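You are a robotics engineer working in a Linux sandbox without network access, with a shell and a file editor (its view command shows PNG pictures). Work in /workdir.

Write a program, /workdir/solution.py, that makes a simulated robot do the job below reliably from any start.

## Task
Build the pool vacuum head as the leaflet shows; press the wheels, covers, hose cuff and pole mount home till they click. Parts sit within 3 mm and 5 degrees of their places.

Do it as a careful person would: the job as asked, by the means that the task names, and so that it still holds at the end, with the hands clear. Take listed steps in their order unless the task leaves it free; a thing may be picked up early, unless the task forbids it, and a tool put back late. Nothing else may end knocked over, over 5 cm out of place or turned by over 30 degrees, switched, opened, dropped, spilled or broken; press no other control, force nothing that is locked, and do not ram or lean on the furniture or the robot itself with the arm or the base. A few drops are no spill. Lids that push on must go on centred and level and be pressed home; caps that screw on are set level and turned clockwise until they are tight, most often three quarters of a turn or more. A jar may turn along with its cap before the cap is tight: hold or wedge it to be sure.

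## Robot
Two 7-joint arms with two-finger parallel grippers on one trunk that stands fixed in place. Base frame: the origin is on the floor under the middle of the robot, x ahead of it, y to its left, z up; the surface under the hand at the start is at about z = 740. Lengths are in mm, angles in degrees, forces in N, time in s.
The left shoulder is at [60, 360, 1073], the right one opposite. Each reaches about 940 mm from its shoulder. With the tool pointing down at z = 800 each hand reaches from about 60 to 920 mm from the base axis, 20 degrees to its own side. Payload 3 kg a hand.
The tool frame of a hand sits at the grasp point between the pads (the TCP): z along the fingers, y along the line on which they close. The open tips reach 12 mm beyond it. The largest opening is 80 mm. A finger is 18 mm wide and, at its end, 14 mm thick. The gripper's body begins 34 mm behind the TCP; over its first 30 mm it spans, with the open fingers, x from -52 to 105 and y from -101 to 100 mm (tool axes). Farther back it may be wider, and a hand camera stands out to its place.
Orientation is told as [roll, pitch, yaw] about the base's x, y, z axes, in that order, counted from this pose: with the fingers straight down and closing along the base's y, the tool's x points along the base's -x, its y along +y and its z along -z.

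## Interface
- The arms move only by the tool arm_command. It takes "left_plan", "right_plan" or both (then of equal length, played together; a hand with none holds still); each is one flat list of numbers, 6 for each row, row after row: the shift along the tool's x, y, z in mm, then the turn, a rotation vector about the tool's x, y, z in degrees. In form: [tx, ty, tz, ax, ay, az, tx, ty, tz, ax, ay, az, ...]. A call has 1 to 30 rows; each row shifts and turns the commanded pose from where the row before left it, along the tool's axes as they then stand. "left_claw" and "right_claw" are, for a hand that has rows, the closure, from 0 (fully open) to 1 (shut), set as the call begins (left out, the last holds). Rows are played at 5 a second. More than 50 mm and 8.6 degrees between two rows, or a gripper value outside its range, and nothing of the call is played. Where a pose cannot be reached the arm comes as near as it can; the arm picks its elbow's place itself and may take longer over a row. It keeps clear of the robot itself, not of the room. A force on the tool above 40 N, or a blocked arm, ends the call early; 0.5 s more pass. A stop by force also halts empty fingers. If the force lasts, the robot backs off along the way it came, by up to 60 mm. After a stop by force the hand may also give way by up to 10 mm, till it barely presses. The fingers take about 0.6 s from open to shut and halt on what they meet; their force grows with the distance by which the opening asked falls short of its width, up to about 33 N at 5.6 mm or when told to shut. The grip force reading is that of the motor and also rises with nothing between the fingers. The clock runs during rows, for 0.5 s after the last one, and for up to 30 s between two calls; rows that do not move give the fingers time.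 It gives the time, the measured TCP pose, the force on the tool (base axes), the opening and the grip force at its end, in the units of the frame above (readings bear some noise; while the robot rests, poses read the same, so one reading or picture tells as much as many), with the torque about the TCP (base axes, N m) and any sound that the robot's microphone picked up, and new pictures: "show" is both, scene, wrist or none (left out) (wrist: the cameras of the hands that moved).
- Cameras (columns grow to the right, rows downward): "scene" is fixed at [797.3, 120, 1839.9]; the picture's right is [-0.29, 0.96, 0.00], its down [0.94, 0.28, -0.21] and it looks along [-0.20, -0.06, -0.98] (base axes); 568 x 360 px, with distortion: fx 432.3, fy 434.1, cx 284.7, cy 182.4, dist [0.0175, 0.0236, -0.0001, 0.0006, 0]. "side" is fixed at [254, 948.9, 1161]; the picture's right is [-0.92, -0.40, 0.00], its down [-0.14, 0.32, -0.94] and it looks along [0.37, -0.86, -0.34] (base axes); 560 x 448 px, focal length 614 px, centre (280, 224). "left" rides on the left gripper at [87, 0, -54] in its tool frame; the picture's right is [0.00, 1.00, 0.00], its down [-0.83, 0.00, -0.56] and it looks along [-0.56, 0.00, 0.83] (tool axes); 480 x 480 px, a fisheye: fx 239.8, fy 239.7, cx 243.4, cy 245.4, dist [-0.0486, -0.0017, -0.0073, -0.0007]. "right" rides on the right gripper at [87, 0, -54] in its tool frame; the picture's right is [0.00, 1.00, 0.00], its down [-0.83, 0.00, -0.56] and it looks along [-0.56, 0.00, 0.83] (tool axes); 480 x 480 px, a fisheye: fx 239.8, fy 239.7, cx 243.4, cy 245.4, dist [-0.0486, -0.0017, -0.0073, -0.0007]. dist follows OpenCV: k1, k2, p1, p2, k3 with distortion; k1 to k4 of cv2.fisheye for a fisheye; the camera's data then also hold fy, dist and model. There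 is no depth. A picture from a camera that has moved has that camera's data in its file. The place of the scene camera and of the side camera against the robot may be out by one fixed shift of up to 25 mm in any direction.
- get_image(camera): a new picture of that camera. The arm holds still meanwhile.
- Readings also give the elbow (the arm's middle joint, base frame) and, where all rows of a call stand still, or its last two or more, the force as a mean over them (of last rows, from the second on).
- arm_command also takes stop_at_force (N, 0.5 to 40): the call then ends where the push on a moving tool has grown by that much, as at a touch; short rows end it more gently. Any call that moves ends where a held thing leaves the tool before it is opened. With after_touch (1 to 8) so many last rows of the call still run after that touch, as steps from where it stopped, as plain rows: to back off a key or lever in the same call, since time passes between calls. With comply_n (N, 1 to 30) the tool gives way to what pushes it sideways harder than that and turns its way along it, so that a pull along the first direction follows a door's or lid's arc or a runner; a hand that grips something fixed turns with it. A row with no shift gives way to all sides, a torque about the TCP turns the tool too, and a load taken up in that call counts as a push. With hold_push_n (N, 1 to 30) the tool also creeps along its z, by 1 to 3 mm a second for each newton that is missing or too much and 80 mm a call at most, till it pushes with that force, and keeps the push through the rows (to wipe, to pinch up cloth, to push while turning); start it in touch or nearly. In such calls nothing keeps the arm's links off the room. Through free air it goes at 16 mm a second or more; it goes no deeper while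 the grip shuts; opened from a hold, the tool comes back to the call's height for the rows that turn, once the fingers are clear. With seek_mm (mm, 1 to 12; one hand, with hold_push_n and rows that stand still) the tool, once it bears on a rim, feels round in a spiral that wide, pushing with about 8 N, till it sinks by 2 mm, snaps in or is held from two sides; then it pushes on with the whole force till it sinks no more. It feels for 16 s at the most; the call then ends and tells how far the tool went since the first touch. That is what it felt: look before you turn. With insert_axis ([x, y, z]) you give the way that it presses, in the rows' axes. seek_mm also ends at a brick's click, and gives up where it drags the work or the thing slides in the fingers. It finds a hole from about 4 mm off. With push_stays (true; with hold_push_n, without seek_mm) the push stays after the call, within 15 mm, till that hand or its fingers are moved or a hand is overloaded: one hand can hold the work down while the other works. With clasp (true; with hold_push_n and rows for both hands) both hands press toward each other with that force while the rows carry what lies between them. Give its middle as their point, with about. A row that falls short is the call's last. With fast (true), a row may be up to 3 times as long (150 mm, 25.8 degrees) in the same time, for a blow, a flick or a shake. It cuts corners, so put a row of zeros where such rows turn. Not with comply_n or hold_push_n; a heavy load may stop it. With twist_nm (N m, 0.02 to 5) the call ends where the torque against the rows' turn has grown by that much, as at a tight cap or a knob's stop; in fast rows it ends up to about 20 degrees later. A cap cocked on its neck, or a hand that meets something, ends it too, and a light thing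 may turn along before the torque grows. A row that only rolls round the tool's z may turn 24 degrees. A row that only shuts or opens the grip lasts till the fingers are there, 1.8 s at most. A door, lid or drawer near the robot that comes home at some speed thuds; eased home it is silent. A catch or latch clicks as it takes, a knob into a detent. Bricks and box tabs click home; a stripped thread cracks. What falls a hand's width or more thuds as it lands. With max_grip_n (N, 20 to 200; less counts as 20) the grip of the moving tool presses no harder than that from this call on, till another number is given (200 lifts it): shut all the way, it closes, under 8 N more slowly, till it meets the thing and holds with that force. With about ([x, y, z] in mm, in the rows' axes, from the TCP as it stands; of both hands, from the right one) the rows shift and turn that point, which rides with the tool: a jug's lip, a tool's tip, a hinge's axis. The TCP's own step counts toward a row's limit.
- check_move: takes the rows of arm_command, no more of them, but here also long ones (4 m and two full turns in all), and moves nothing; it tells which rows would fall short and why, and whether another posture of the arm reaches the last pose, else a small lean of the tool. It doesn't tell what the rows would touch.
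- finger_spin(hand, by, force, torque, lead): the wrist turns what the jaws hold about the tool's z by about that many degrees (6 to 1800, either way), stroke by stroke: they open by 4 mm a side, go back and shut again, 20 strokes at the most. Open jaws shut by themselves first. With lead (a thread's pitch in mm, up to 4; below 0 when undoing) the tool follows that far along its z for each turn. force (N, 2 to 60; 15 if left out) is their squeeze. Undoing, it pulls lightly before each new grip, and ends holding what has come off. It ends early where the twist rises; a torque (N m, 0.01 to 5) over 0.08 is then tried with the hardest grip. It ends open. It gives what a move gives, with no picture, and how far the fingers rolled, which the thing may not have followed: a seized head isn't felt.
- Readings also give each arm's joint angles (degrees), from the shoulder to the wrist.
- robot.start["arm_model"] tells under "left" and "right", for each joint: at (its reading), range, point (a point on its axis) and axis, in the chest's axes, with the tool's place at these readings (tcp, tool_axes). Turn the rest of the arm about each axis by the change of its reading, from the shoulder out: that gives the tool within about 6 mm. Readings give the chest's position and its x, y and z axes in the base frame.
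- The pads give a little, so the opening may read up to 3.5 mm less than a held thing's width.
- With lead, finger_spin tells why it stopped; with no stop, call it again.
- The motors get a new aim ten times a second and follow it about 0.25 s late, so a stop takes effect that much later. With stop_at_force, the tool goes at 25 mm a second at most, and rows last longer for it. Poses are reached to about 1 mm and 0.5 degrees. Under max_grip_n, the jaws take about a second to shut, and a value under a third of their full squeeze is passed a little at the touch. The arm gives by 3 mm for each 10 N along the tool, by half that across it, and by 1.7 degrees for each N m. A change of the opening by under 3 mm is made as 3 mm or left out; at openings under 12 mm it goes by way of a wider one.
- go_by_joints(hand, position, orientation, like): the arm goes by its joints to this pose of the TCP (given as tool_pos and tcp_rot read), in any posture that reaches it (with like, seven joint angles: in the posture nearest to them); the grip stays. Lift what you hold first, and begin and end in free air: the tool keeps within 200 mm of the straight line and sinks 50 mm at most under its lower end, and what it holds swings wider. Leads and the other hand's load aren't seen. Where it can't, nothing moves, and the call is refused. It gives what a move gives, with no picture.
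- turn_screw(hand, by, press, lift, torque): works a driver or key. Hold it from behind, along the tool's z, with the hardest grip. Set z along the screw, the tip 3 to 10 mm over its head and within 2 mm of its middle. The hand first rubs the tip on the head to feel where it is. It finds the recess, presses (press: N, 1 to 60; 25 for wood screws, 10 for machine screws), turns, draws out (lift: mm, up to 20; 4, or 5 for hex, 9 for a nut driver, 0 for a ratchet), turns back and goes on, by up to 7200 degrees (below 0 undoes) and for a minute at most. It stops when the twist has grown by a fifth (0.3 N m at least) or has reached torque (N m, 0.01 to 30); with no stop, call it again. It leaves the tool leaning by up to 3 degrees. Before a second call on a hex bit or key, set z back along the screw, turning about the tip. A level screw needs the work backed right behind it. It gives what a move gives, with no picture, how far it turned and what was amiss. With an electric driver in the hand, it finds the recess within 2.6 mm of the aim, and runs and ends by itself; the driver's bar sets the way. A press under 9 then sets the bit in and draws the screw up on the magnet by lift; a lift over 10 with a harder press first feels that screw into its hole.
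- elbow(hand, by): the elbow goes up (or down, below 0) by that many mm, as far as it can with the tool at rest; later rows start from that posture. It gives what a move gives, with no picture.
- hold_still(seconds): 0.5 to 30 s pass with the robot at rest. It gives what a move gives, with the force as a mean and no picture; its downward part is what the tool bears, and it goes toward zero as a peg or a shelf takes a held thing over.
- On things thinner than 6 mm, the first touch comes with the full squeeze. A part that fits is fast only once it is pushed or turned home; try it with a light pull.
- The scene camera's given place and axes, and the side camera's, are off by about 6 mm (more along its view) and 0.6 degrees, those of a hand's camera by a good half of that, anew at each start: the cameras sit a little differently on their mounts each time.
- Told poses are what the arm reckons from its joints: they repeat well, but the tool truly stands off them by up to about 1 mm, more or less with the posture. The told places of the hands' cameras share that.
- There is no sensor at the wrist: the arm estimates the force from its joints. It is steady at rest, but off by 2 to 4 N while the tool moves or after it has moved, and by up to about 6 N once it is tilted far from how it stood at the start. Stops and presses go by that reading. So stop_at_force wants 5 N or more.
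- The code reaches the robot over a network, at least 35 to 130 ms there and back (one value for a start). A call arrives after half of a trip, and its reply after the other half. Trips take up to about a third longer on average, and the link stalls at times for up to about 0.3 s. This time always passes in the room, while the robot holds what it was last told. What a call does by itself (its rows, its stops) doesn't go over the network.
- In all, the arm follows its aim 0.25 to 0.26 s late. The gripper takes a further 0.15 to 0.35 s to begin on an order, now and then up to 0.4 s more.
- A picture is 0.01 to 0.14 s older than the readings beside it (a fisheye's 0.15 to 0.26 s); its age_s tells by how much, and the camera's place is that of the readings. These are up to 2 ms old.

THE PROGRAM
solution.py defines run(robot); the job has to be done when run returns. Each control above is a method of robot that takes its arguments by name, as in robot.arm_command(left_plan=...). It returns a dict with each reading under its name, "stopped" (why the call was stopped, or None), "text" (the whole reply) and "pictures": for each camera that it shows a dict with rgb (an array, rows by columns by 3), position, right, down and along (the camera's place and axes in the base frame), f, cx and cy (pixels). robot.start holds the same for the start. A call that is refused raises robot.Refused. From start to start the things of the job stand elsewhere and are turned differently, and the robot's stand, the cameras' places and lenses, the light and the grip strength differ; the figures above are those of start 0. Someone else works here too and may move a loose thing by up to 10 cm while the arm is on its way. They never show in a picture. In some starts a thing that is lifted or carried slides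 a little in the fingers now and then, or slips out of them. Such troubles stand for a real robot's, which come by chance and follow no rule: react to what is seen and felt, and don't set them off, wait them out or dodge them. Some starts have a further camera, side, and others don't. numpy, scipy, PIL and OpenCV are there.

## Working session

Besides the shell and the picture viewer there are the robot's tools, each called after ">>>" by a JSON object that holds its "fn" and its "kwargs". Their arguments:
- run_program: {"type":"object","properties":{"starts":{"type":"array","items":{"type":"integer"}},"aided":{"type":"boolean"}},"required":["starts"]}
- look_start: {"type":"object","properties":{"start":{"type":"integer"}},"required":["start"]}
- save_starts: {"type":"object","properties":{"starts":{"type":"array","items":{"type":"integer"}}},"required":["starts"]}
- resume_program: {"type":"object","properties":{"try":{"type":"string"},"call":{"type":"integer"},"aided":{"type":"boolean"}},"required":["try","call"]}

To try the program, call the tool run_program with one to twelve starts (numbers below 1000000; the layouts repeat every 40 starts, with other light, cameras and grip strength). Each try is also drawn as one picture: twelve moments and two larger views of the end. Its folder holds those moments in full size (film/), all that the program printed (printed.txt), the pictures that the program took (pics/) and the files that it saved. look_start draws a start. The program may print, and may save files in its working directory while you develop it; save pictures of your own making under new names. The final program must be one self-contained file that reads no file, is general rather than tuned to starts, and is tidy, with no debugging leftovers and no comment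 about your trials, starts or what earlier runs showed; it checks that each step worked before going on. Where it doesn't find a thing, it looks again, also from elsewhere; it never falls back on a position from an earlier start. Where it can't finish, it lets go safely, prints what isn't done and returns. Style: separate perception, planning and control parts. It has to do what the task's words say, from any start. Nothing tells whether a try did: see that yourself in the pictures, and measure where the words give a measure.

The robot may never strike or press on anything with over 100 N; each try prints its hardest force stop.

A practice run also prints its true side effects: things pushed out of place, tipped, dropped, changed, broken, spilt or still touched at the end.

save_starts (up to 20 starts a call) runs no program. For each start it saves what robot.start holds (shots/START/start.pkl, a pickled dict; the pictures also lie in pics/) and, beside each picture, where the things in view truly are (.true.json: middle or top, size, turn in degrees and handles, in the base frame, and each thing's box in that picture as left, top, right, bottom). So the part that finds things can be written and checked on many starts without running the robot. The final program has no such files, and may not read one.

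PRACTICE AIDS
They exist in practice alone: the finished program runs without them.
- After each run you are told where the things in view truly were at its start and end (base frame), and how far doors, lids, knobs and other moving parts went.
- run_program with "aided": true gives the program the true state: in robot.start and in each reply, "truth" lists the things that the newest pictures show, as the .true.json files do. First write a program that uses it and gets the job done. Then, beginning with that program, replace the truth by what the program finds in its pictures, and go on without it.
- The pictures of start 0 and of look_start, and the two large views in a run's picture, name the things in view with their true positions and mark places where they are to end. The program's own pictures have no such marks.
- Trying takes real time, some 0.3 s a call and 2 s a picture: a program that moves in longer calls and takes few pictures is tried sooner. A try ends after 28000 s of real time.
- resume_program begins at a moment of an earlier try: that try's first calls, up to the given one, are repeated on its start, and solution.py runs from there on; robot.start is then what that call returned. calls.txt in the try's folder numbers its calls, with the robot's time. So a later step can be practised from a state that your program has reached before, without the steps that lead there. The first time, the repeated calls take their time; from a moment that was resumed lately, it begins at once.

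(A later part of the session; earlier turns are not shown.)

```bash
cd /workdir/dev; cat head2.py; cat exp3.py; cut -c1-230 ../runs/006_start3/printed.txt | head -120
```

```text
import numpy as np, pickle, time
from scipy.spatial.transform import Rotation as Rot
D=np.diag([-1.,1,-1])
def R_of(rpy): return Rot.from_euler('xyz',rpy,degrees=True).as_matrix()@D
def rpy_of(R): return Rot.from_matrix(R@D).as_euler('xyz',degrees=True)
class Exp:
    def __init__(s,robot):
        s.r=robot; s.last=robot.start; s.log=[]; s.n=0
        s.keep(robot.start,'start')
    def keep(s,rep,tag):
        if 'left_tool_pos' in rep: s.last=rep
        s.log.append((tag,rep)); return rep
    def pose(s,h): return np.array(s.last[h+'_tool_pos']),R_of(s.last[h+'_tcp_rot'])
    def go(s,h,p,rpy,**k):
        try:
            return s.keep(s.r.go_by_joints(hand=h,position=[float(v) for v in p],orientation=[float(v) for v in rpy],**k),'go')
        except s.r.Refused as e: print('refused',h,p,rpy,e)
    def rows(s,h,p,R,step=40,astep=8):
        p0,R0=s.pose(h); rv=Rot.from_matrix(R0.T@R).as_rotvec(degrees=True)
        n=int(max(1,np.ceil(np.linalg.norm(p-p0)/step),np.ceil(np.linalg.norm(rv)/astep)))
        rows=[];Rc=R0
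        for i in range(n):
            rows+=list(Rc.T@(p-p0)/n)+list(rv/n); Rc=Rc@Rot.from_rotvec(rv/n,degrees=True).as_matrix()
        return [float(v) for v in rows]
    def lin(s,h,p,R=None,step=40,**k):
        R=s.pose(h)[1] if R is None else (R_of(R) if np.ndim(R)==1 else R)
        rows=s.rows(h,np.array(p,float),R,step)
        for i in range(0,len(rows),180):
            rep=s.keep(s.r.arm_command(**{h+'_plan':rows[i:i+180]},**k),'lin')
            if rep['stopped']: print('stopped',rep['stopped']);break
        return rep
    def claw(s,h,c,n=5,**k): return s.keep(s.r.arm_command(**{h+'_plan':[0.]*6*n,h+'_claw':c},**k),'claw')
    def pic(s,cam,tag=''):
        rep=s.r.get_image(camera=cam); rep=dict(rep); rep['state']={k:v for k,v in s.last.items() if k not in('pictures',)}
        s.log.append(('pic:'+cam+':'+tag,rep)); return rep
    def save(s,name='log.pkl'): pickle.dump(s.log,open(name,'wb'))
import numpy as np
def rz(a):
    c,s=np.cos(a),np.sin(a);o=np.zeros_like(c)
    return np.stack([c,-s,o,s,c,o,o,o,o+1],-1).reshape(np.shape(a)+(3,3))
def ry(a):
    c,s=np.cos(a),np.sin(a);o=np.zeros_like(c)
    return np.stack([c,o,s,o,o+1,o,-s,o,c],-1).reshape(np.shape(a)+(3,3))
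LIM=np.array([[-164,164],[-99,99],[-164,164],[6,174],[-164,164],[-33,179],[-209,119.]])
SG={'right':np.ones(7),'left':np.array([-1,1,-1,1,-1,1,-1.])}
SH={'right':np.array([60,-360,1073.]),'left':np.array([60,360,1073.])}
UP=np.array([82.5,0,316]);FO=np.array([-82.5,0,384]);HA=np.array([-88,0,207.])
def fk(h,q):
    q=np.radians(q)*SG[h]
    R3=rz(q[...,0])@ry(q[...,1])@rz(q[...,2]);E=SH[h]+R3@UP
    R4=R3@ry(q[...,3]);W=E+R4@FO
    R6=R4@rz(q[...,4])@ry(q[...,5])
    return W+R6@HA,R6@rz(q[...,6]),E,W
def ik(h,p,R,step=1.):
    q7=np.radians(np.arange(LIM[6,0],LIM[6,1],step))*SG[h][6]
    R6=R@rz(-q7);W=p-R6@HA;v=np.einsum('nji,nj->ni',R6,SH[h]-W)
    a,b=np.linalg.norm(UP),np.linalg.norm(FO)
    with np.errstate(invalid='ignore'):
        q4=np.arccos(((v*v).sum(1)-a*a-b*b)/(2*a*b))+np.arctan2(UP[0],UP[2])-np.arctan2(FO[0],FO[2])
        u=-FO-ry(-q4)@UP; out=[]
        for s6 in(1,-1):
            q6=-np.arctan2(v[:,0],v[:,2])+s6*np.arccos(u[:,2]/np.hypot(v[:,0],v[:,2]))
            w=np.einsum('nij,nj->ni',ry(q6),v);q5=np.arctan2(0,u[:,0])-np.arctan2(w[:,1],w[:,0])
            M=R6@ry(-q6)@rz(-q5)@ry(-q4)
            for s2 in(1,-1):
                out.append(np.stack([np.arctan2(s2*M[:,1,2],s2*M[:,0,2]),s2*np.arccos(M[:,2,2]),np.arctan2(s2*M[:,2,1],-s2*M[:,2,0]),q4,q5,q6,q7],1))
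    q=np.degrees(np.vstack(out))*SG[h];q=q[np.isfinite(q).all(1)];q=(q-LIM[:,0])%360+LIM[:,0]
    return q[(q<LIM[:,1]).all(1)]
def best(h,p,R):
    q=ik(h,np.array(p,float),R)
    if not len(q): return None
    m=np.minimum(q-LIM[:,0],LIM[:,1]-q)
    c=(np.maximum(0,35-m)**2).sum(1)/100+((q[:,[0,2,4]]/np.array([60,50,70]))**2).sum(1)
    return q[c.argmin()].round(1),c.min().round(2)
def fr(x,z): x=np.array(x,float);z=np.array(z,float);x/=np.linalg.norm(x);z/=np.linalg.norm(z);return np.c_[x,np.cross(z,x),z]
def goj(x,h,p,R):
    R=R_of(R) if np.ndim(R)==1 else R
    b=best(h,p,R); t=x.last['clock']
    r=x.go(h,p,rpy_of(R),like=[float(v) for v in b[0]])
    if r: print('goj',h,'dt %.1f'%(r['clock']-t),'err',(np.array(r[h+'_tool_pos'])-p).round(1),'dq',(r[h+'_joint angles']-b[0]).round(0),r['stopped'])
    return r
def st(x,h,tag=''):
    r=x.last; extra=[l for l in r['text'].split('\n') if not l.startswith(('left','right','chest','clock'))]
    print(tag,h,r[h+'_tool_pos'],r[h+'_tcp_rot'],'F',r[h+'_wrist_force'],'gap',r[h+'_finger_gap'],r[h+'_grasp_force'],extra)
"""Builds the pool vacuum head: wheels, weights, covers, hose cuff and pole mount.

Lengths are in mm and angles in degrees. A pose is a 4 x 4 matrix. The file has five parts:
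geometry, models of the things, perception, planning and control, with the job at the end.
"""
import heapq
import itertools
import warnings
from dataclasses import dataclass, field

import cv2
import numpy as np
from scipy import ndimage
from scipy.optimize import least_squares
from scipy.spatial.transform import Rotation

# ======================================================================================
# Geometry
# ======================================================================================

X, Y, Z = np.eye(3)
TOOL_DOWN = np.diag([-1.0, 1.0, -1.0, 1.0])


def shift(x=0.0, y=0.0, z=0.0):
    pose = np.eye(4)
    pose[:3, 3] = x, y, z
    return pose


def turn(axis, angle=1.0):
    pose = np.eye(4)
    pose[:3, :3] = Rotation.from_rotvec(np.asarray(axis, float) * angle, degrees=True).as_matrix()
    return pose


def frame(origin, x_axis, z_axis):
    """The pose with this z axis whose x axis is nearest to the given one."""
    z_axis = unit(z_axis)
    y_axis = unit(np.cross(z_axis, x_axis))
    pose = shift(*origin)
    pose[:3, :3] = np.column_stack([np.cross(y_axis, z_axis), y_axis, z_axis])
    return pose


def unit(vectors):
    vectors = np.asarray(vectors, float)
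    return vectors / (np.linalg.norm(vectors, axis=-1, keepdims=True) + 1e-12)


def inv(pose):
    return np.linalg.inv(pose)


def apply(pose, points):
    return np.asarray(points, float) @ pose[:3, :3].T + pose[:3, 3]


def step_pose(step):
    """The pose for six numbers: a shift, then a rotation vector."""
    return shift(*step[:3]) @ turn(step[3:])


def pose_step(pose):
    return np.r_[pose[:3, 3], Rotation.from_matrix(pose[:3, :3]).as_rotvec(degrees=True)]


def gap_between(first, second):
    """The distance and the angle between two poses."""
    step = pose_step(inv(first) @ second)
    return np.linalg.norm(step[:3]), np.linalg.norm(step[3:])


def angle_between(first, second):
    return np.degrees(np.arccos(np.clip(unit(first) @ unit(second), -1, 1)))


def raised(pose, height):
    return shift(z=height) @ pose


def rectangle(half_x, half_y, z=0.0, radius=0.0):
    """A counter-clockwise ring of points, with rounded corners if a radius is given."""
    arc = np.linspace(0, 90, 7) if radius else [45]
    return np.array([[sx * (half_x - radius) + radius * np.cos(np.radians(90 * i + a)),
                      sy * (half_y - radius) + radius * np.sin(np.radians(90 * i + a)), z]
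                     for i, (sx, sy) in enumerate([(1, 1), (-1, 1), (-1, -1), (1, -1)])
                     for a in arc])


def lathe(profile, sides=32):
    """The rings of a surface of revolution about z, from (radius, z) pairs."""
    angle = np.linspace(0, 2 * np.pi, sides, endpoint=False)
    return np.array([np.column_stack([r * np.cos(angle), r * np.sin(angle), np.full(sides, z)])
                     for r, z in profile])


def capped(*rings):
    """Closes a stack of rings at both ends."""
    ends = [np.broadcast_to(ring.mean(0), ring.shape) for ring in (rings[0], rings[-1])]
    return np.array([ends[0], *rings, ends[1]])


def block(half_x, half_y, bottom, top):
    return capped(rectangle(half_x, half_y, bottom), rectangle(half_x, half_y, top))


def fence(inner, outer, bottom, top):
    """A rectangular wall on a floor, from its inner and outer half sizes."""
    return np.array([rectangle(outer[0] + 0.1, outer[1] + 0.1, bottom), rectangle(*outer, bottom),
                     rectangle(*outer, top), rectangle(*inner, top), rectangle(*inner, bottom),
                     rectangle(inner[0] - 0.1, inner[1] - 0.1, bottom)])


class Mesh:
    """Stacks of rings joined by quads; keeps the edges with the normals on both their sides."""

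    def __init__(self, *stacks):
        self.stacks = stacks
        starts, ends, lefts, rights, triangles = [], [], [], [], []
        for rings in stacks:
            onward = np.roll(rings, -1, axis=1)
            normals = unit(np.cross(onward[1:] - rings[:-1], rings[1:] - onward[:-1]))
            starts += [rings[1:-1], rings[:-1]]
            ends += [onward[1:-1], rings[1:]]
            lefts += [normals[1:], np.roll(normals, 1, axis=1)]
            rights += [normals[:-1], normals]
            triangles += [np.stack([rings[:-1], onward[:-1], onward[1:]], 2).reshape(-1, 3, 3),
                          np.stack([rings[:-1], onward[1:], rings[1:]], 2).reshape(-1, 3, 3)]
        start, end, left, right = (np.concatenate([a.reshape(-1, 3) for a in arrays])
                                   for arrays in (starts, ends, lefts, rights))
        real = (np.linalg.norm(end - start, axis=1) > 0.3) & ((left * right).sum(1) < 0.9999)
        self.start, self.end, self.left, self.right = start[real], end[real], left[real], right[real]
        triangles = np.concatenate(triangles)
        areas = np.cross(triangles[:, 1] - triangles[:, 0], triangles[:, 2] - triangles[:, 0])
        self.triangles = triangles[np.linalg.norm(areas, axis=1) > 1e-3]
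        self.corners = np.unique(self.triangles.reshape(-1, 3), axis=0)

    def hides(self, eye, points, slack=0.7):
        """Which points lie behind the mesh as seen from the eye (all in the mesh's frame)."""
        a, b, c = (self.triangles[:, i] - eye for i in range(3))
        normal = np.cross(b - a, c - a)
        offset = (normal * a).sum(1)
        facing = offset < 0
        a, b, c, normal, offset = (v[facing] for v in (a, b, c, normal, offset))
        rays = points - eye
        rays = rays - slack * unit(rays)
        hit = rays @ normal.T < offset
        for first, second in ((a, b), (b, c), (c, a)):
            hit &= rays @ np.cross(first, second).T <= 0
        return hit.any(1)
BODY0=dict(hx=150,hy=80,rad=16,zt=10,zb=5,sx=122,sy=47.5,sw=8.3,sl=22,fx0=9,fx1=13.5,fb=13.5,ft=9,fi=6.5,fj=4.2,fz=30,fk=26,ff=17,
  px=66,py=34,pw=10,pl=31,pow=12.5,pol=68,pz=15,cy=-28,cr=21,ci=16.5,cz=22,ch=13,my=44,mw=21,ml=15,mow=24,mol=18,mz=18)
def body(d):
    globals().update({'_'+k:v for k,v in d.items()})
    st=[capped(rectangle(_hx,_hy,_zb,_rad),rectangle(_hx,_hy,_zt,_rad))]
    prong=np.array([[_fj,_zt,0],[_fb,_zt,0],[_ft,_fz,0],[_fi,_fz,0],[_fj,_fk,0]])
    for a in(1,-1):
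        for b in(1,-1):
            at=shift(a*_sx,b*_sy)
            st.append(apply(at,np.array([rectangle(_sw+.1,_sl+.1,_zt+.01),rectangle(_sw,_sl,_zt+.01),rectangle(_sw,_sl,_zt-.2)])))
            for c in(1,-1):
                st.append(apply(at@shift(c*(_fx0+_fx1)/2),block((_fx1-_fx0)/2,_fj+.2,_zt,_ff)))
                for z0,z1 in((_fx0,_fx1),(-_fx1,-_fx0)):
                    st.append(apply(at@frame((0,0,0),c*Y,c*X),capped(prong+z0*Z,prong+z1*Z)))
            st.append(apply(shift(a*_px,b*_py),fence((_pw,_pl),(_pow,_pl+1),_zt,_pz)[2:])+[0,0,0])
        st.append(apply(shift(a*_px),fence((_pow-1,_pol-1),(_pow,_pol),_zt,_pz)[:4]))
    st.append(apply(shift(0,_cy),lathe([(_cr+.1,_zt),(_cr,_zt),(_cr,_cz),(_ci,_cz),(_ci,_zt)])))
    st.append(apply(shift(0,_my),fence((_mw,_ml),(_mow,_mol),_zt,_mz)))
    return Mesh(*st)
WHEEL0=dict(r=21.5,rc=20.5,h=6.5,hc=5.3,ri=16.5,hi=4.5,ra=3.5,ha=14.5)
def wheel(d):
    globals().update({'_'+k:v for k,v in d.items()})
    half=[(_r,_hc),(_rc,_h),(_ri,_h),(_ri,_hi),(_ra,_hi),(_ra,_ha),(0,_ha)]
    return Mesh(lathe([(r,-z) for r,z in half[::-1]]+half))
CUFF0=dict(z0=-29.5,rs=15.8,rsc=15,zc=-28.5,z1=-17,rf=21.5,z2=-12,rt=19,rt2=18.5,z3=29.5,ri=13,ri2=16)
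def cuff(d):
    globals().update({'_'+k:v for k,v in d.items()})
    return Mesh(lathe([(_ri,_z1),(_ri,_z0),(_rsc,_z0),(_rs,_zc),(_rs,_z1),(_rf,_z1),(_rf,_z2),(_rt,_z2),(_rt2,_z3),(_ri2,_z3),(_ri2,_z2)]))
POLE0=dict(fx=20,fy=14,z0=-50,z1=-39,ex0=13.5,ex1=17.5,ey=8,ez=-15,r0=12,z2=-13,r=13,z3=50,ri=10.5)
def pole(d):
    globals().update({'_'+k:v for k,v in d.items()})
    ears=[apply(shift(s*(_ex0+_ex1)/2),block((_ex1-_ex0)/2,_ey,_z1,_ez)) for s in(1,-1)]
    return Mesh(block(_fx,_fy,_z0,_z1),*ears,lathe([(_r0,_z1),(_r0,_z2),(_r,_z2),(_r,_z3),(_ri,_z3),(_ri,20)]))
WEIGHT0=dict(x=9,y=30,z=8)
COVER0=dict(x=16.5,y=71,z=10.25)
def brick(d): return Mesh(block(d['x'],d['y'],-d['z'],d['z']))


# ======================================================================================
# Perception
# ======================================================================================

class View:
    """A picture of a hand's fisheye camera, with the camera's pose and what blocks its sight."""

    FIELD = np.radians(56)

    def __init__(self, picture, mount=np.eye(4), blockers=()):
        self.light = (np.asarray(picture["rgb"], np.float32) / 255) ** 2.2
        self.told = frame(picture["position"], picture["right"], picture["along"])
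        self.pose = self.told @ mount
        self.focal = np.array([picture["f"], picture.get("fy", picture["f"])])
        self.centre = np.array([picture["cx"], picture["cy"]])
        self.lens = np.r_[picture["dist"][::-1], 1.0]
        self.blockers = list(blockers)

    @property
    def eye(self):
        return self.pose[:3, 3]

    def project(self, points):
        local = (points - self.eye) @ self.pose[:3, :3]
        radius = np.hypot(local[..., 0], local[..., 1]) + 1e-9
        angle = np.minimum(np.arctan2(radius, local[..., 2]), 1.4)
        scale = angle * np.polyval(self.lens, angle ** 2) / radius
        return self.centre + self.focal * local[..., :2] * scale[..., None]

    def rays(self, pixels):
        flat = (np.asarray(pixels, float) - self.centre) / self.focal
        radius = np.linalg.norm(flat, axis=-1) + 1e-9
        table = np.linspace(0, 1.4, 400)
        angle = np.interp(radius, table * np.polyval(self.lens, table ** 2), table)
        local = np.concatenate([flat * (np.sin(angle) / radius)[..., None],
                                np.cos(angle)[..., None]], -1)
        return local @ self.pose[:3, :3].T

    def sees(self, points):
        seen = unit(points - self.eye) @ self.pose[:3, 2] > np.cos(self.FIELD)
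        for mesh, pose in self.blockers:
            back = inv(pose)
            seen[seen] = ~mesh.hides(apply(back, self.eye), apply(back, points[seen]))
        return seen

    def sample(self, image, pixels):
        flat = pixels.reshape(len(pixels), -1, 2).astype(np.float32)
        values = cv2.remap(image, flat, None, cv2.INTER_LINEAR, borderMode=cv2.BORDER_REPLICATE)
< truncated lines 322-837 >
...set is."""
        worth = np.pad(self.peaks()[1] * np.minimum(self.strength[:, 1:-1] / 0.1, 1) ** 0.3, ((0, 0), (1, 1)))
        taps = self.PITCH * np.arange(-round(3 * blur / self.PITCH), round(3 * blur / self.PITCH) + 1)
        spread = ndimage.grey_dilation(np.log(worth + 1e-3), structure=-0.5 * (taps[None] / blur) ** 2)
        return np.pad(np.exp(spread)[:, 1:-1], ((0, 0), (1, 1)))


@dataclass
class Fit:
    """A pose found in pictures, and the share of the model's edges that the pictures bear out."""
    pose: np.ndarray
    support: float
    count: int


def fit_edges(mesh, pose, views, spread, reach=6.0, axes=np.eye(4), spacing=4.0):
    """Moves a mesh till its edges lie on those in the pictures.

    spread says how far the given pose may be out, along and about the axes; reach, in pixels.
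    """
    pivot = shift(*pose[:3, 3])
    pivot[:3, :3] = axes[:3, :3]
    local = inv(pivot) @ pose
    spread = np.asarray(spread, float)
    trials = np.random.default_rng(0).normal(size=(1500, 6)) * np.linspace(0, 1.5, 1500)[:, None]
    step, weights = np.zeros(6), np.zeros(0)
    for stage, widths in enumerate([(2.0, 1.5, 1.2), (1.5, 1.0, 1.0), (1.0, 0.8, 0.8)]):
        here = pivot @ step_pose(step) @ local
        scans = [EdgeScan(view, mesh, here, 4 if stage else reach + 3, spacing) for view in views]
        scans = [scan for scan in scans if len(scan.points)]
        if not scans:
            return Fit(pose, 0.0, 0)
        nudged = [pivot @ step_pose(step + 0.01 * one) @ local for one in np.eye(6)]
        slopes = [np.column_stack([scan.offsets_at(apply(p, scan.points)) for p in nudged]) / 0.01
                  for scan in scans]
        slope, change = np.vstack(slopes), np.zeros(6)
        if stage == 0:
            change = likeliest_step(scans, slopes, trials, spread)
        for width in widths:
            peaks = [scan.nearest_peaks(s @ change, width) for scan, s in zip(scans, slopes)]
            places, weights = (np.concatenate(v) for v in zip(*peaks))
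            weighted = slope.T * weights / (0.8 * width) ** 2
            change = np.linalg.solve(weighted @ slope + np.diag(spread ** -2),
                                     weighted @ places - step / spread ** 2)
        step = step + change
    return Fit(pivot @ step_pose(step) @ local, float(weights.mean()), len(weights))


def likeliest_step(scans, slopes, trials, spread):
    """Of many trial steps, in ever narrower clouds, the one that puts most points on edges."""
    centre = np.zeros(6)
    for scale, blur in ((1.0, 2.0), (0.35, 1.3), (0.12, 0.8)):
        steps = centre + scale * trials * spread
        score = -0.5 * ((steps / spread) ** 2).sum(1)
        for scan, slope in zip(scans, slopes):
            worth = scan.blurred_worth(blur)
            index = np.rint((slope @ steps.T - scan.offsets[0]) / scan.PITCH).astype(int)
            score += np.take_along_axis(worth, np.clip(index, 0, worth.shape[1] - 1), 1).sum(0)
        centre = steps[score.argmax()]
    return centre
BD= {'hx': 150.35, 'hy': 80.25, 'rad': 16.22, 'zt': 13.07, 'zb': 8.29, 'sx': 122.22, 'sy': 46.13, 'sw': 8.24, 'sl': 22.12, 'fx0': 8.29, 'fx1': 13.5, 'fb': 12.96, 'ft': 8.93, 'fi': 6.15, 'fj': 4.31, 'fz': 30.0, 'fk': 26.27, 'ff': 18.93, 'px': 68.13, 'py': 33.79, 'pw': 10.03, 'pl': 31.07, 'pow': 12.62, 'pol': 67.49, 'pz': 18.88, 'cy': -26.19, 'cr': 20.32, 'ci': 16.76, 'cz': 24.83, 'ch': 13.0, 'my': 42.61, 'mw': 20.62, 'ml': 14.98, 'mow': 23.23, 'mol': 17.81, 'mz': 21.88}
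MT={"left":step_pose(np.array([-0.914, -3.567, -7.944, -0.268, 0.338, 0.21])),"right":step_pose(np.array([1.599, 1.675, 2.804, -0.029, -0.192, 0.103]))}
def run(robot):
    x=Exp(robot)
    try: go(x)
    finally: x.save()
def T_of(x,h):
    p,R=x.pose(h);T=shift(*p);T[:3,:3]=R;return T
def gj(x,h,T):
    x.go(h,T[:3,3],rpy_of(T[:3,:3]),like=[float(v) for v in best(h,T[:3,3],T[:3,:3])[0]])
def ln(x,h,T,**k): return x.lin(h,T[:3,3],T[:3,:3],**k)
def shot(x,h,tag):
    x.keep(x.r.arm_command(**{h+'_plan':[0.]*6}),'w'); return x.pic(h,tag)['pictures'][h]
def dn(p,yaw=0,pitch=0): return shift(*p)@turn(Z,yaw)@turn(Y,pitch)@TOOL_DOWN
def opening(w): return float(1-w/80)
BM=body(BD)
def hand(g): return Mesh(capped(rectangle(21,104,-95),rectangle(21,104,-33)),*[apply(shift(0,s*(g/2+7.5)),block(9.5,7.5,-34,12.5)) for s in(1,-1)],*[apply(shift(0,s*(g/2+14)),block(11,14,-34,0)) for s in(1,-1)])
def insert(x,h,B,mesh,inh,seat,entry,width,force,tag):
    gj(x,h,raised(B@seat@inv(inh),60))
    for hgt in (entry+15,entry+2):
        ln(x,h,raised(B@seat@inv(inh),hgt))
        pic=shot(x,h,tag); T=T_of(x,h); H=(hand(x.last[h+'_finger_gap']),T)
        f=fit_edges(mesh,T@inh,[View(pic,MT[h],[H])],[2,1,2,.5,2,2 if tag=='pole' else .5],axes=T); d=pose_step(inv(T)@f.pose@inv(inh)); inh=inv(T)@f.pose
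        g=fit_edges(BM,B,[View(pic,MT[h],[H,(mesh,f.pose)])],[2,2,1,.2,.2,.7],spacing=6); e=pose_step(inv(B)@g.pose); B=g.pose
        print(tag,'inh',d.round(1),round(f.support,2),'body',e.round(1),round(g.support,2))
    G=B@seat@inv(inh)
    def s(t): r=x.last; print('  ',t,pose_step(inv(G)@T_of(x,h)).round(1),'F',r[h+'_wrist_force'],r[h+'_finger_gap'],r['stopped'],[l for l in r['text'].split('\n') if not l.startswith(('left','right','chest','clock'))])
    ln(x,h,raised(G,entry+1));s('pre')
    ln(x,h,raised(G,-2),step=2,stop_at_force=6);s('touch')
    if force:
        for F in (10,force):
            x.keep(x.r.arm_command(**{h+'_plan':[0.]*6*6},hold_push_n=F),'push');s('push%d'%F)
    x.claw(h,opening(width+10));s('open')
    ln(x,h,raised(G,50)); shot(x,h,tag+'_done'); ln(x,h,raised(G,100))
    return B
def pick(x,h,G,w,tag):
    gj(x,h,raised(G,100)); x.claw(h,opening(min(80,w+20)))
    ln(x,h,raised(G,35)); shot(x,h,tag+'_pre'); ln(x,h,G,stop_at_force=8); x.claw(h,1); st(x,h,tag); ln(x,h,raised(G,100)); shot(x,h,tag+'_held')
def over(x,part_in_L,part_in_R,w):
    rel=part_in_L@inv(part_in_R); zl,zr=Z,rel[:3,2]
    A=frame((0,0,0),zr-zl,zl+zr); TL=frame((500,0,900),Y,-Z)@inv(A); TR=TL@rel
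    gj(x,'left',TL); gj(x,'right',TR@shift(z=-90)); x.claw('right',opening(w+18)); ln(x,'right',TR,stop_at_force=8); x.claw('right',1); st(x,'right','took')
    x.claw('left',0.2); ln(x,'left',TL@shift(z=-90)); shot(x,'left','given'); gj(x,'left',dn((450,330,950)))
def go(x):
    B=shift(610,0,740)@turn(Z,-90)
    for p,y in(((482,-136),0),((482,-136),60),((482,-136),-60)):
        gj(x,'right',dn(p+(800,),y)@shift(x=-30)); shot(x,'right','wgt')
    for y,p in((0,(568,-419)),(100,(568,-419)),(-60,(568,-419))):
        gj(x,'right',dn(p+(830,),y)@shift(x=-30)); shot(x,'right','cov')
    gj(x,'right',dn((450,-300,950)))
    G=dn((374,237,758)); pick(x,'left',G,43,'wheel')
    inL=shift(z=3.5); inR=shift(z=22.5)@turn(X,90)
    over(x,inv(inL@np.eye(4))@np.eye(4) if 0 else inL, inv(frame((-22.5,0,0),-Y,X)),14)
    inh=inv(frame((-22.5,0,0),-Y,X))
    seat=shift(122,-46,22.2)@frame((0,0,0),-Z,X)
    if (B@seat@inv(inh))[0,0]>0: seat=seat@turn(X,180)
    B=insert(x,'right',B,wheel(dict(r=21.5,rc=20.5,h=6.9,hc=6,ri=16.9,hi=3.4,ra=3.1,ha=14.3)),inh,seat,21,14,25,'wheel')
    for c,yaw,sy in(((674,-182),-86,1),((619,-247),-42,-1)):
        P=shift(*c,748)@turn(Z,yaw); G=dn(c+(760,),yaw+90); pick(x,'right',G,18,'weight')
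        B=insert(x,'right',B,brick(dict(x=8.4,y=29.9,z=7.9)),inv(G)@P,shift(68,sy*33.75,21),6,18,0,'weight')
    P=shift(568,-419,750.2)@turn(Z,12); G=dn((568,-419,759),102-180); pick(x,'right',G,33,'cover')
    B=insert(x,'right',B,brick(dict(x=16.3,y=71,z=10.2)),inv(G)@P,shift(68,0,23.2)@turn(Z,180),16,33,25,'cover')
    gj(x,'right',dn((450,-300,950)))
    P=shift(663,370,761)@turn(Z,3)@turn(Y,94); gl=frame((0,0,-2),-Z,X); pick(x,'left',P@gl,38,'cuff')
    gr=frame((0,0,23),X,-Z); over(x,inv(gl),inv(gr),37)
    cm=cuff(dict(z0=-29.6,rs=16,rsc=14.3,zc=-28,z1=-17,rf=21.6,z2=-11.5,rt=19.2,rt2=18.1,z3=29.3,ri=13.9,ri2=16))
    B=insert(x,'right',B,cm,inv(gr),shift(0,-26.1,41.9)@turn(Z,-90),12.5,37,25,'cuff')
    gj(x,'right',dn((450,-300,950)))
    P=shift(426,105,754)@turn(Z,-5)@turn(X,89); gl=frame((0,0,2),-Z,-Y); pick(x,'left',P@gl,27,'pole')
    gr=frame((0,0,45),-Y,-Z); over(x,inv(gl),inv(gr),30)
    pm=pole(dict(fx=19.5,fy=12.4,z0=-50,z1=-38,ex0=13.7,ex1=17.6,ey=8.1,ez=-15.4,r0=12.4,z2=-10.2,r=13.7,z3=49,ri=11.5))
    B=insert(x,'right',B,pm,inv(gr),shift(0,42.6,63),9,30,25,'pole')
    print(x.last['text'])
wheel left [374.5, 237.2, 758.2] [0.0, -0.3, 0.2] F [-0.5, 0.5, 0.8] gap 42.9 37.2 []
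took right [499.8, -19.2, 913.7] [45.1, 0.1, -0.1] F [-0.6, -1.0, 0.7] gap 12.9 37.1 []
wheel inh [-0.6  0.6  1.7  0.2  0.9  0.1] 0.82 body [ 0.2  6.4 -0.2  0.2 -0.1  1.2] 0.57
wheel inh [-0.8 -0.1 -0.2 -0.1  1.2 -0.3] 0.81 body [-0.8  0.2  0.  -0.1 -0.   0.5] 0.73
   pre [ -1.   -0.1 -22.4  -0.3  -0.    0.2] F [-1.8, -0.8, -1.0] 12.9 None []
stopped stopped in row 13 (right hand): the force on the tool changed by as much as was asked; the commanded pose now lies on the row's line, as far along as the tool got
   touch [ 0.  -0.1 -0.3  0.3 -0.   0.2] F [-1.4, -0.9, -0.1] 12.9 stopped in row 13 (right hand): the force on the tool changed by as much as was asked; the commanded pose now lies on the row's line, as far along as the tool got 
   push10 [-0.5  0.1 -0.3  0.3 -0.   0.1] F [-5.0, -2.9, 10.9] 12.9 None []
   push25 [-1.5  0.4 -0.2  0.3 -0.2  0.1] F [-7.6, -5.6, 23.1] 12.9 None []
   open [-1.8  0.6 -0.3  0.3 -0.   0.1] F [-1.9, -0.8, -0.9] 23.9 None []
weight right [673.9, -182.5, 759.6] [0.2, -0.2, 3.8] F [-2.3, -0.5, -0.4] gap 17.5 36.9 []
weight inh [ 0.   0.8 -0.6 -0.2 -2.9 -0.1] 0.61 body [-1.1  1.4 -0.3 -0.1  0.1  0.3] 0.63
weight inh [-0.5 -0.2 -0.2  0.1 -0.2  0.2] 0.64 body [ 0.3  0.4  0.   0.  -0.  -0. ] 0.61
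   pre [ 0.5  0.4 -7.5  0.2 -0.   0. ] F [-1.2, 0.8, -1.7] 17.5 None []
stopped stopped in row 3 (right hand): the force on the tool changed by as much as was asked; the commanded pose now lies on the row's line, as far along as the tool got
   touch [-0.  -0.2 -5.   0.2 -0.   0. ] F [-1.2, -0.7, -1.2] 17.5 stopped in row 3 (right hand): the force on the tool changed by as much as was asked; the commanded pose now lies on the row's line, as far along as the tool got [
   open [-0.  -0.2 -5.   0.2 -0.   0.5] F [-1.0, -0.8, 0.7] 27.7 None []
weight right [619.4, -247.1, 760.6] [0.0, 0.1, 48.4] F [-0.9, 0.0, -0.1] gap 17.5 37.3 []
weight inh [ 0.8  1.2 -1.1  0.2 -4.1 -0.7] 0.62 body [-0.4  0.   0.4 -0.  -0.   0. ] 0.62
weight inh [ 0.9 -0.1 -1.6 -0.2 -1.  -0.1] 0.75 body [-0.2  0.2 -0.1  0.1 -0.  -0. ] 0.61
   pre [-0.1 -0.4 -6.9  0.2 -0.2  0. ] F [-1.1, 0.9, -2.1] 17.5 None []
stopped stopped in row 3 (right hand): the force on the tool changed by as much as was asked; the commanded pose now lies on the row's line, as far along as the tool got
   touch [-0.5 -0.4 -5.9  0.2 -0.2  0. ] F [-1.6, 0.1, -0.8] 17.5 stopped in row 3 (right hand): the force on the tool changed by as much as was asked; the commanded pose now lies on the row's line, as far along as the tool got ["
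   open [-0.5 -0.4 -5.9  0.2 -0.2  0. ] F [-1.3, 0.2, -0.6] 27.7 None []
cover right [568.7, -419.9, 759.2] [0.3, 0.0, -78.0] F [-0.9, 0.4, -0.7] gap 31.9 36.9 []
cover inh [-0.1  0.5  0.8  0.2 -0.1 -0.3] 0.81 body [-0.1 -0.3 -0.3 -0.1 -0.   0.1] 0.63
cover inh [ 0.   0.1  0.2  0.  -0.   0. ] 0.77 body [ 0.4  0.5  0.1  0.1 -0.  -0. ] 0.62
   pre [  0.2  -0.1 -16.5   0.    0.3  -0.1] F [-1.1, -0.2, -1.0] 31.9 None []
stopped stopped in row 9 (right hand): the force on the tool changed by as much as was asked; the commanded pose now lies on the row's line, as far along as the tool got
   touch [-0.4  0.2 -5.6  0.  -0.1  0.3] F [-1.2, 0.8, 1.1] 31.9 stopped in row 9 (right hand): the force on the tool changed by as much as was asked; the commanded pose now lies on the row's line, as far along as the tool got ["s
   push10 [-0.9  0.5 -5.6  0.2 -0.1  0.3] F [-5.1, -1.3, 10.7] 31.9 None []
   push25 [-1.   0.5 -5.1  0.4 -0.2  0.3] F [-8.2, -2.0, 24.3] 31.9 None []
   open [-1.   0.4 -5.2  0.4 -0.2  0.3] F [-1.1, 0.1, -0.6] 42.9 None []
cuff left [661.1, 369.8, 761.5] [-0.2, 4.2, 3.0] F [-0.1, 0.8, 1.8] gap 35.7 36.9 []
took right [500.2, -18.5, 917.7] [-0.3, -45.0, 90.0] F [0.8, 0.5, 0.9] gap 36.9 37.3 []
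cuff inh [0.7 0.5 1.2 0.3 0.1 0.1] 0.5 body [ 0.5  0.2  0.1 -0.2  0.1  0.1] 0.55
cuff inh [ 0.1  0.1 -0.6 -0.  -0.1  0. ] 0.5 body [-0.2  0.1  0.3 -0.1  0.  -0. ] 0.52
   pre [  0.3   0.3 -14.    0.1  -0.1   0. ] F [-0.5, 0.7, 0.5] 36.9 None []
stopped stopped in row 9 (right hand): the force on the tool changed by as much as was asked; the commanded pose now lies on the row's line, as far along as the tool got
   touch [-0.4  0.2 -1.6  0.1 -0.1  0. ] F [-1.4, 1.0, -0.2] 36.9 stopped in row 9 (right hand): the force on the tool changed by as much as was asked; the commanded pose now lies on the row's line, as far along as the tool got ["
   push10 [-0.8  0.5 -1.4  0.2 -0.2  0. ] F [-2.7, -1.0, 9.3] 36.9 None []
   push25 [-1.7  0.8 -0.3  0.1 -0.2  0. ] F [-6.7, -4.3, 24.5] 36.9 None ['heard: snap']
   open [-1.6  0.6 -0.3  0.1 -0.3  0. ] F [-1.2, 0.2, -1.6] 46.7 None []
pole left [426.2, 103.2, 753.7] [0.3, -0.7, -95.0] F [0.4, 0.8, 0.9] gap 26.2 36.6 []
took right [500.0, -30.7, 930.6] [-0.1, -45.1, 89.9] F [1.7, -0.9, 1.6] gap 27.0 36.9 []
pole inh [ 1.9  0.8 -2.8  0.3  0.7  2.5] 0.49 body [-0.1  1.  -0.3 -0.   0.  -0.1] 0.53
pole inh [-0.4 -0.1  0.5 -0.2  1.  -0.6] 0.51 body [-0.  -0.4  0.2  0.   0.  -0. ] 0.52
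   pre [ -0.1   0.4 -11.3   0.2   0.3   0. ] F [-2.4, -1.8, 4.3] 27.0 None []
stopped stopped in row 4 (right hand): the force on the tool changed by as much as was asked; the commanded pose now lies on the row's line, as far along as the tool got
   touch [ -0.5   0.5 -11.1   0.1   0.1   0. ] F [-0.9, 0.5, 1.3] 27.0 stopped in row 4 (right hand): the force on the tool changed by as much as was asked; the commanded pose now lies on the row's line, as far along as the tool g
   push10 [ -1.2   0.6 -11.1   0.1  -0.1   0.1] F [-2.3, -0.4, 10.0] 27.0 None []
   push25 [ -4.6   0.4 -10.3  -0.2  -0.6  -0.1] F [1.0, -2.3, 23.7] 27.0 None []
   open [ -4.5   0.5 -10.4  -0.2  -0.6  -0.1] F [-0.9, -0.3, 0.5] 39.9 None []
clock: 271.6
left_tool_pos: [450.2, 329.9, 949.8]
left_tcp_rot: [-0.1, 0.1, -0.2]
left_wrist_force: [0.6, 0.0, 0.0]
left_ft_torque: [0.03, 0.04, -0.16]
left_finger_gap: 64.2
left_grasp_force: 0.0
left_joint angles: [2.6, -15.6, 1.9, 155.8, 0.9, 39.8, 3.6]
left_elbow: [54.0, 358.0, 1400.1]
right_tool_pos: [664.6, 2.6, 945.4]
right_tcp_rot: [0.3, -1.3, 4.0]
right_wrist_force: [-1.2, -0.7, 0.1]
right_ft_torque: [0.06, -0.23, 0.01]
right_finger_gap: 39.9
right_grasp_force: 0.0
right_joint angles: [23.0, 34.3, 9.8, 88.8, -7.0, 56.2, 31.0]
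right_elbow: [279.9, -251.0, 1287.8]
right joints allow a turn about the tool's z of: [100.0, -260.0]
chest position: [0.1, -0.1, 1072.9]
chest axes: [[1.0, 0.0, -0.0002], [0.0, 1.0, 0.0], [0.0002, 0.0, 1.0]]
```

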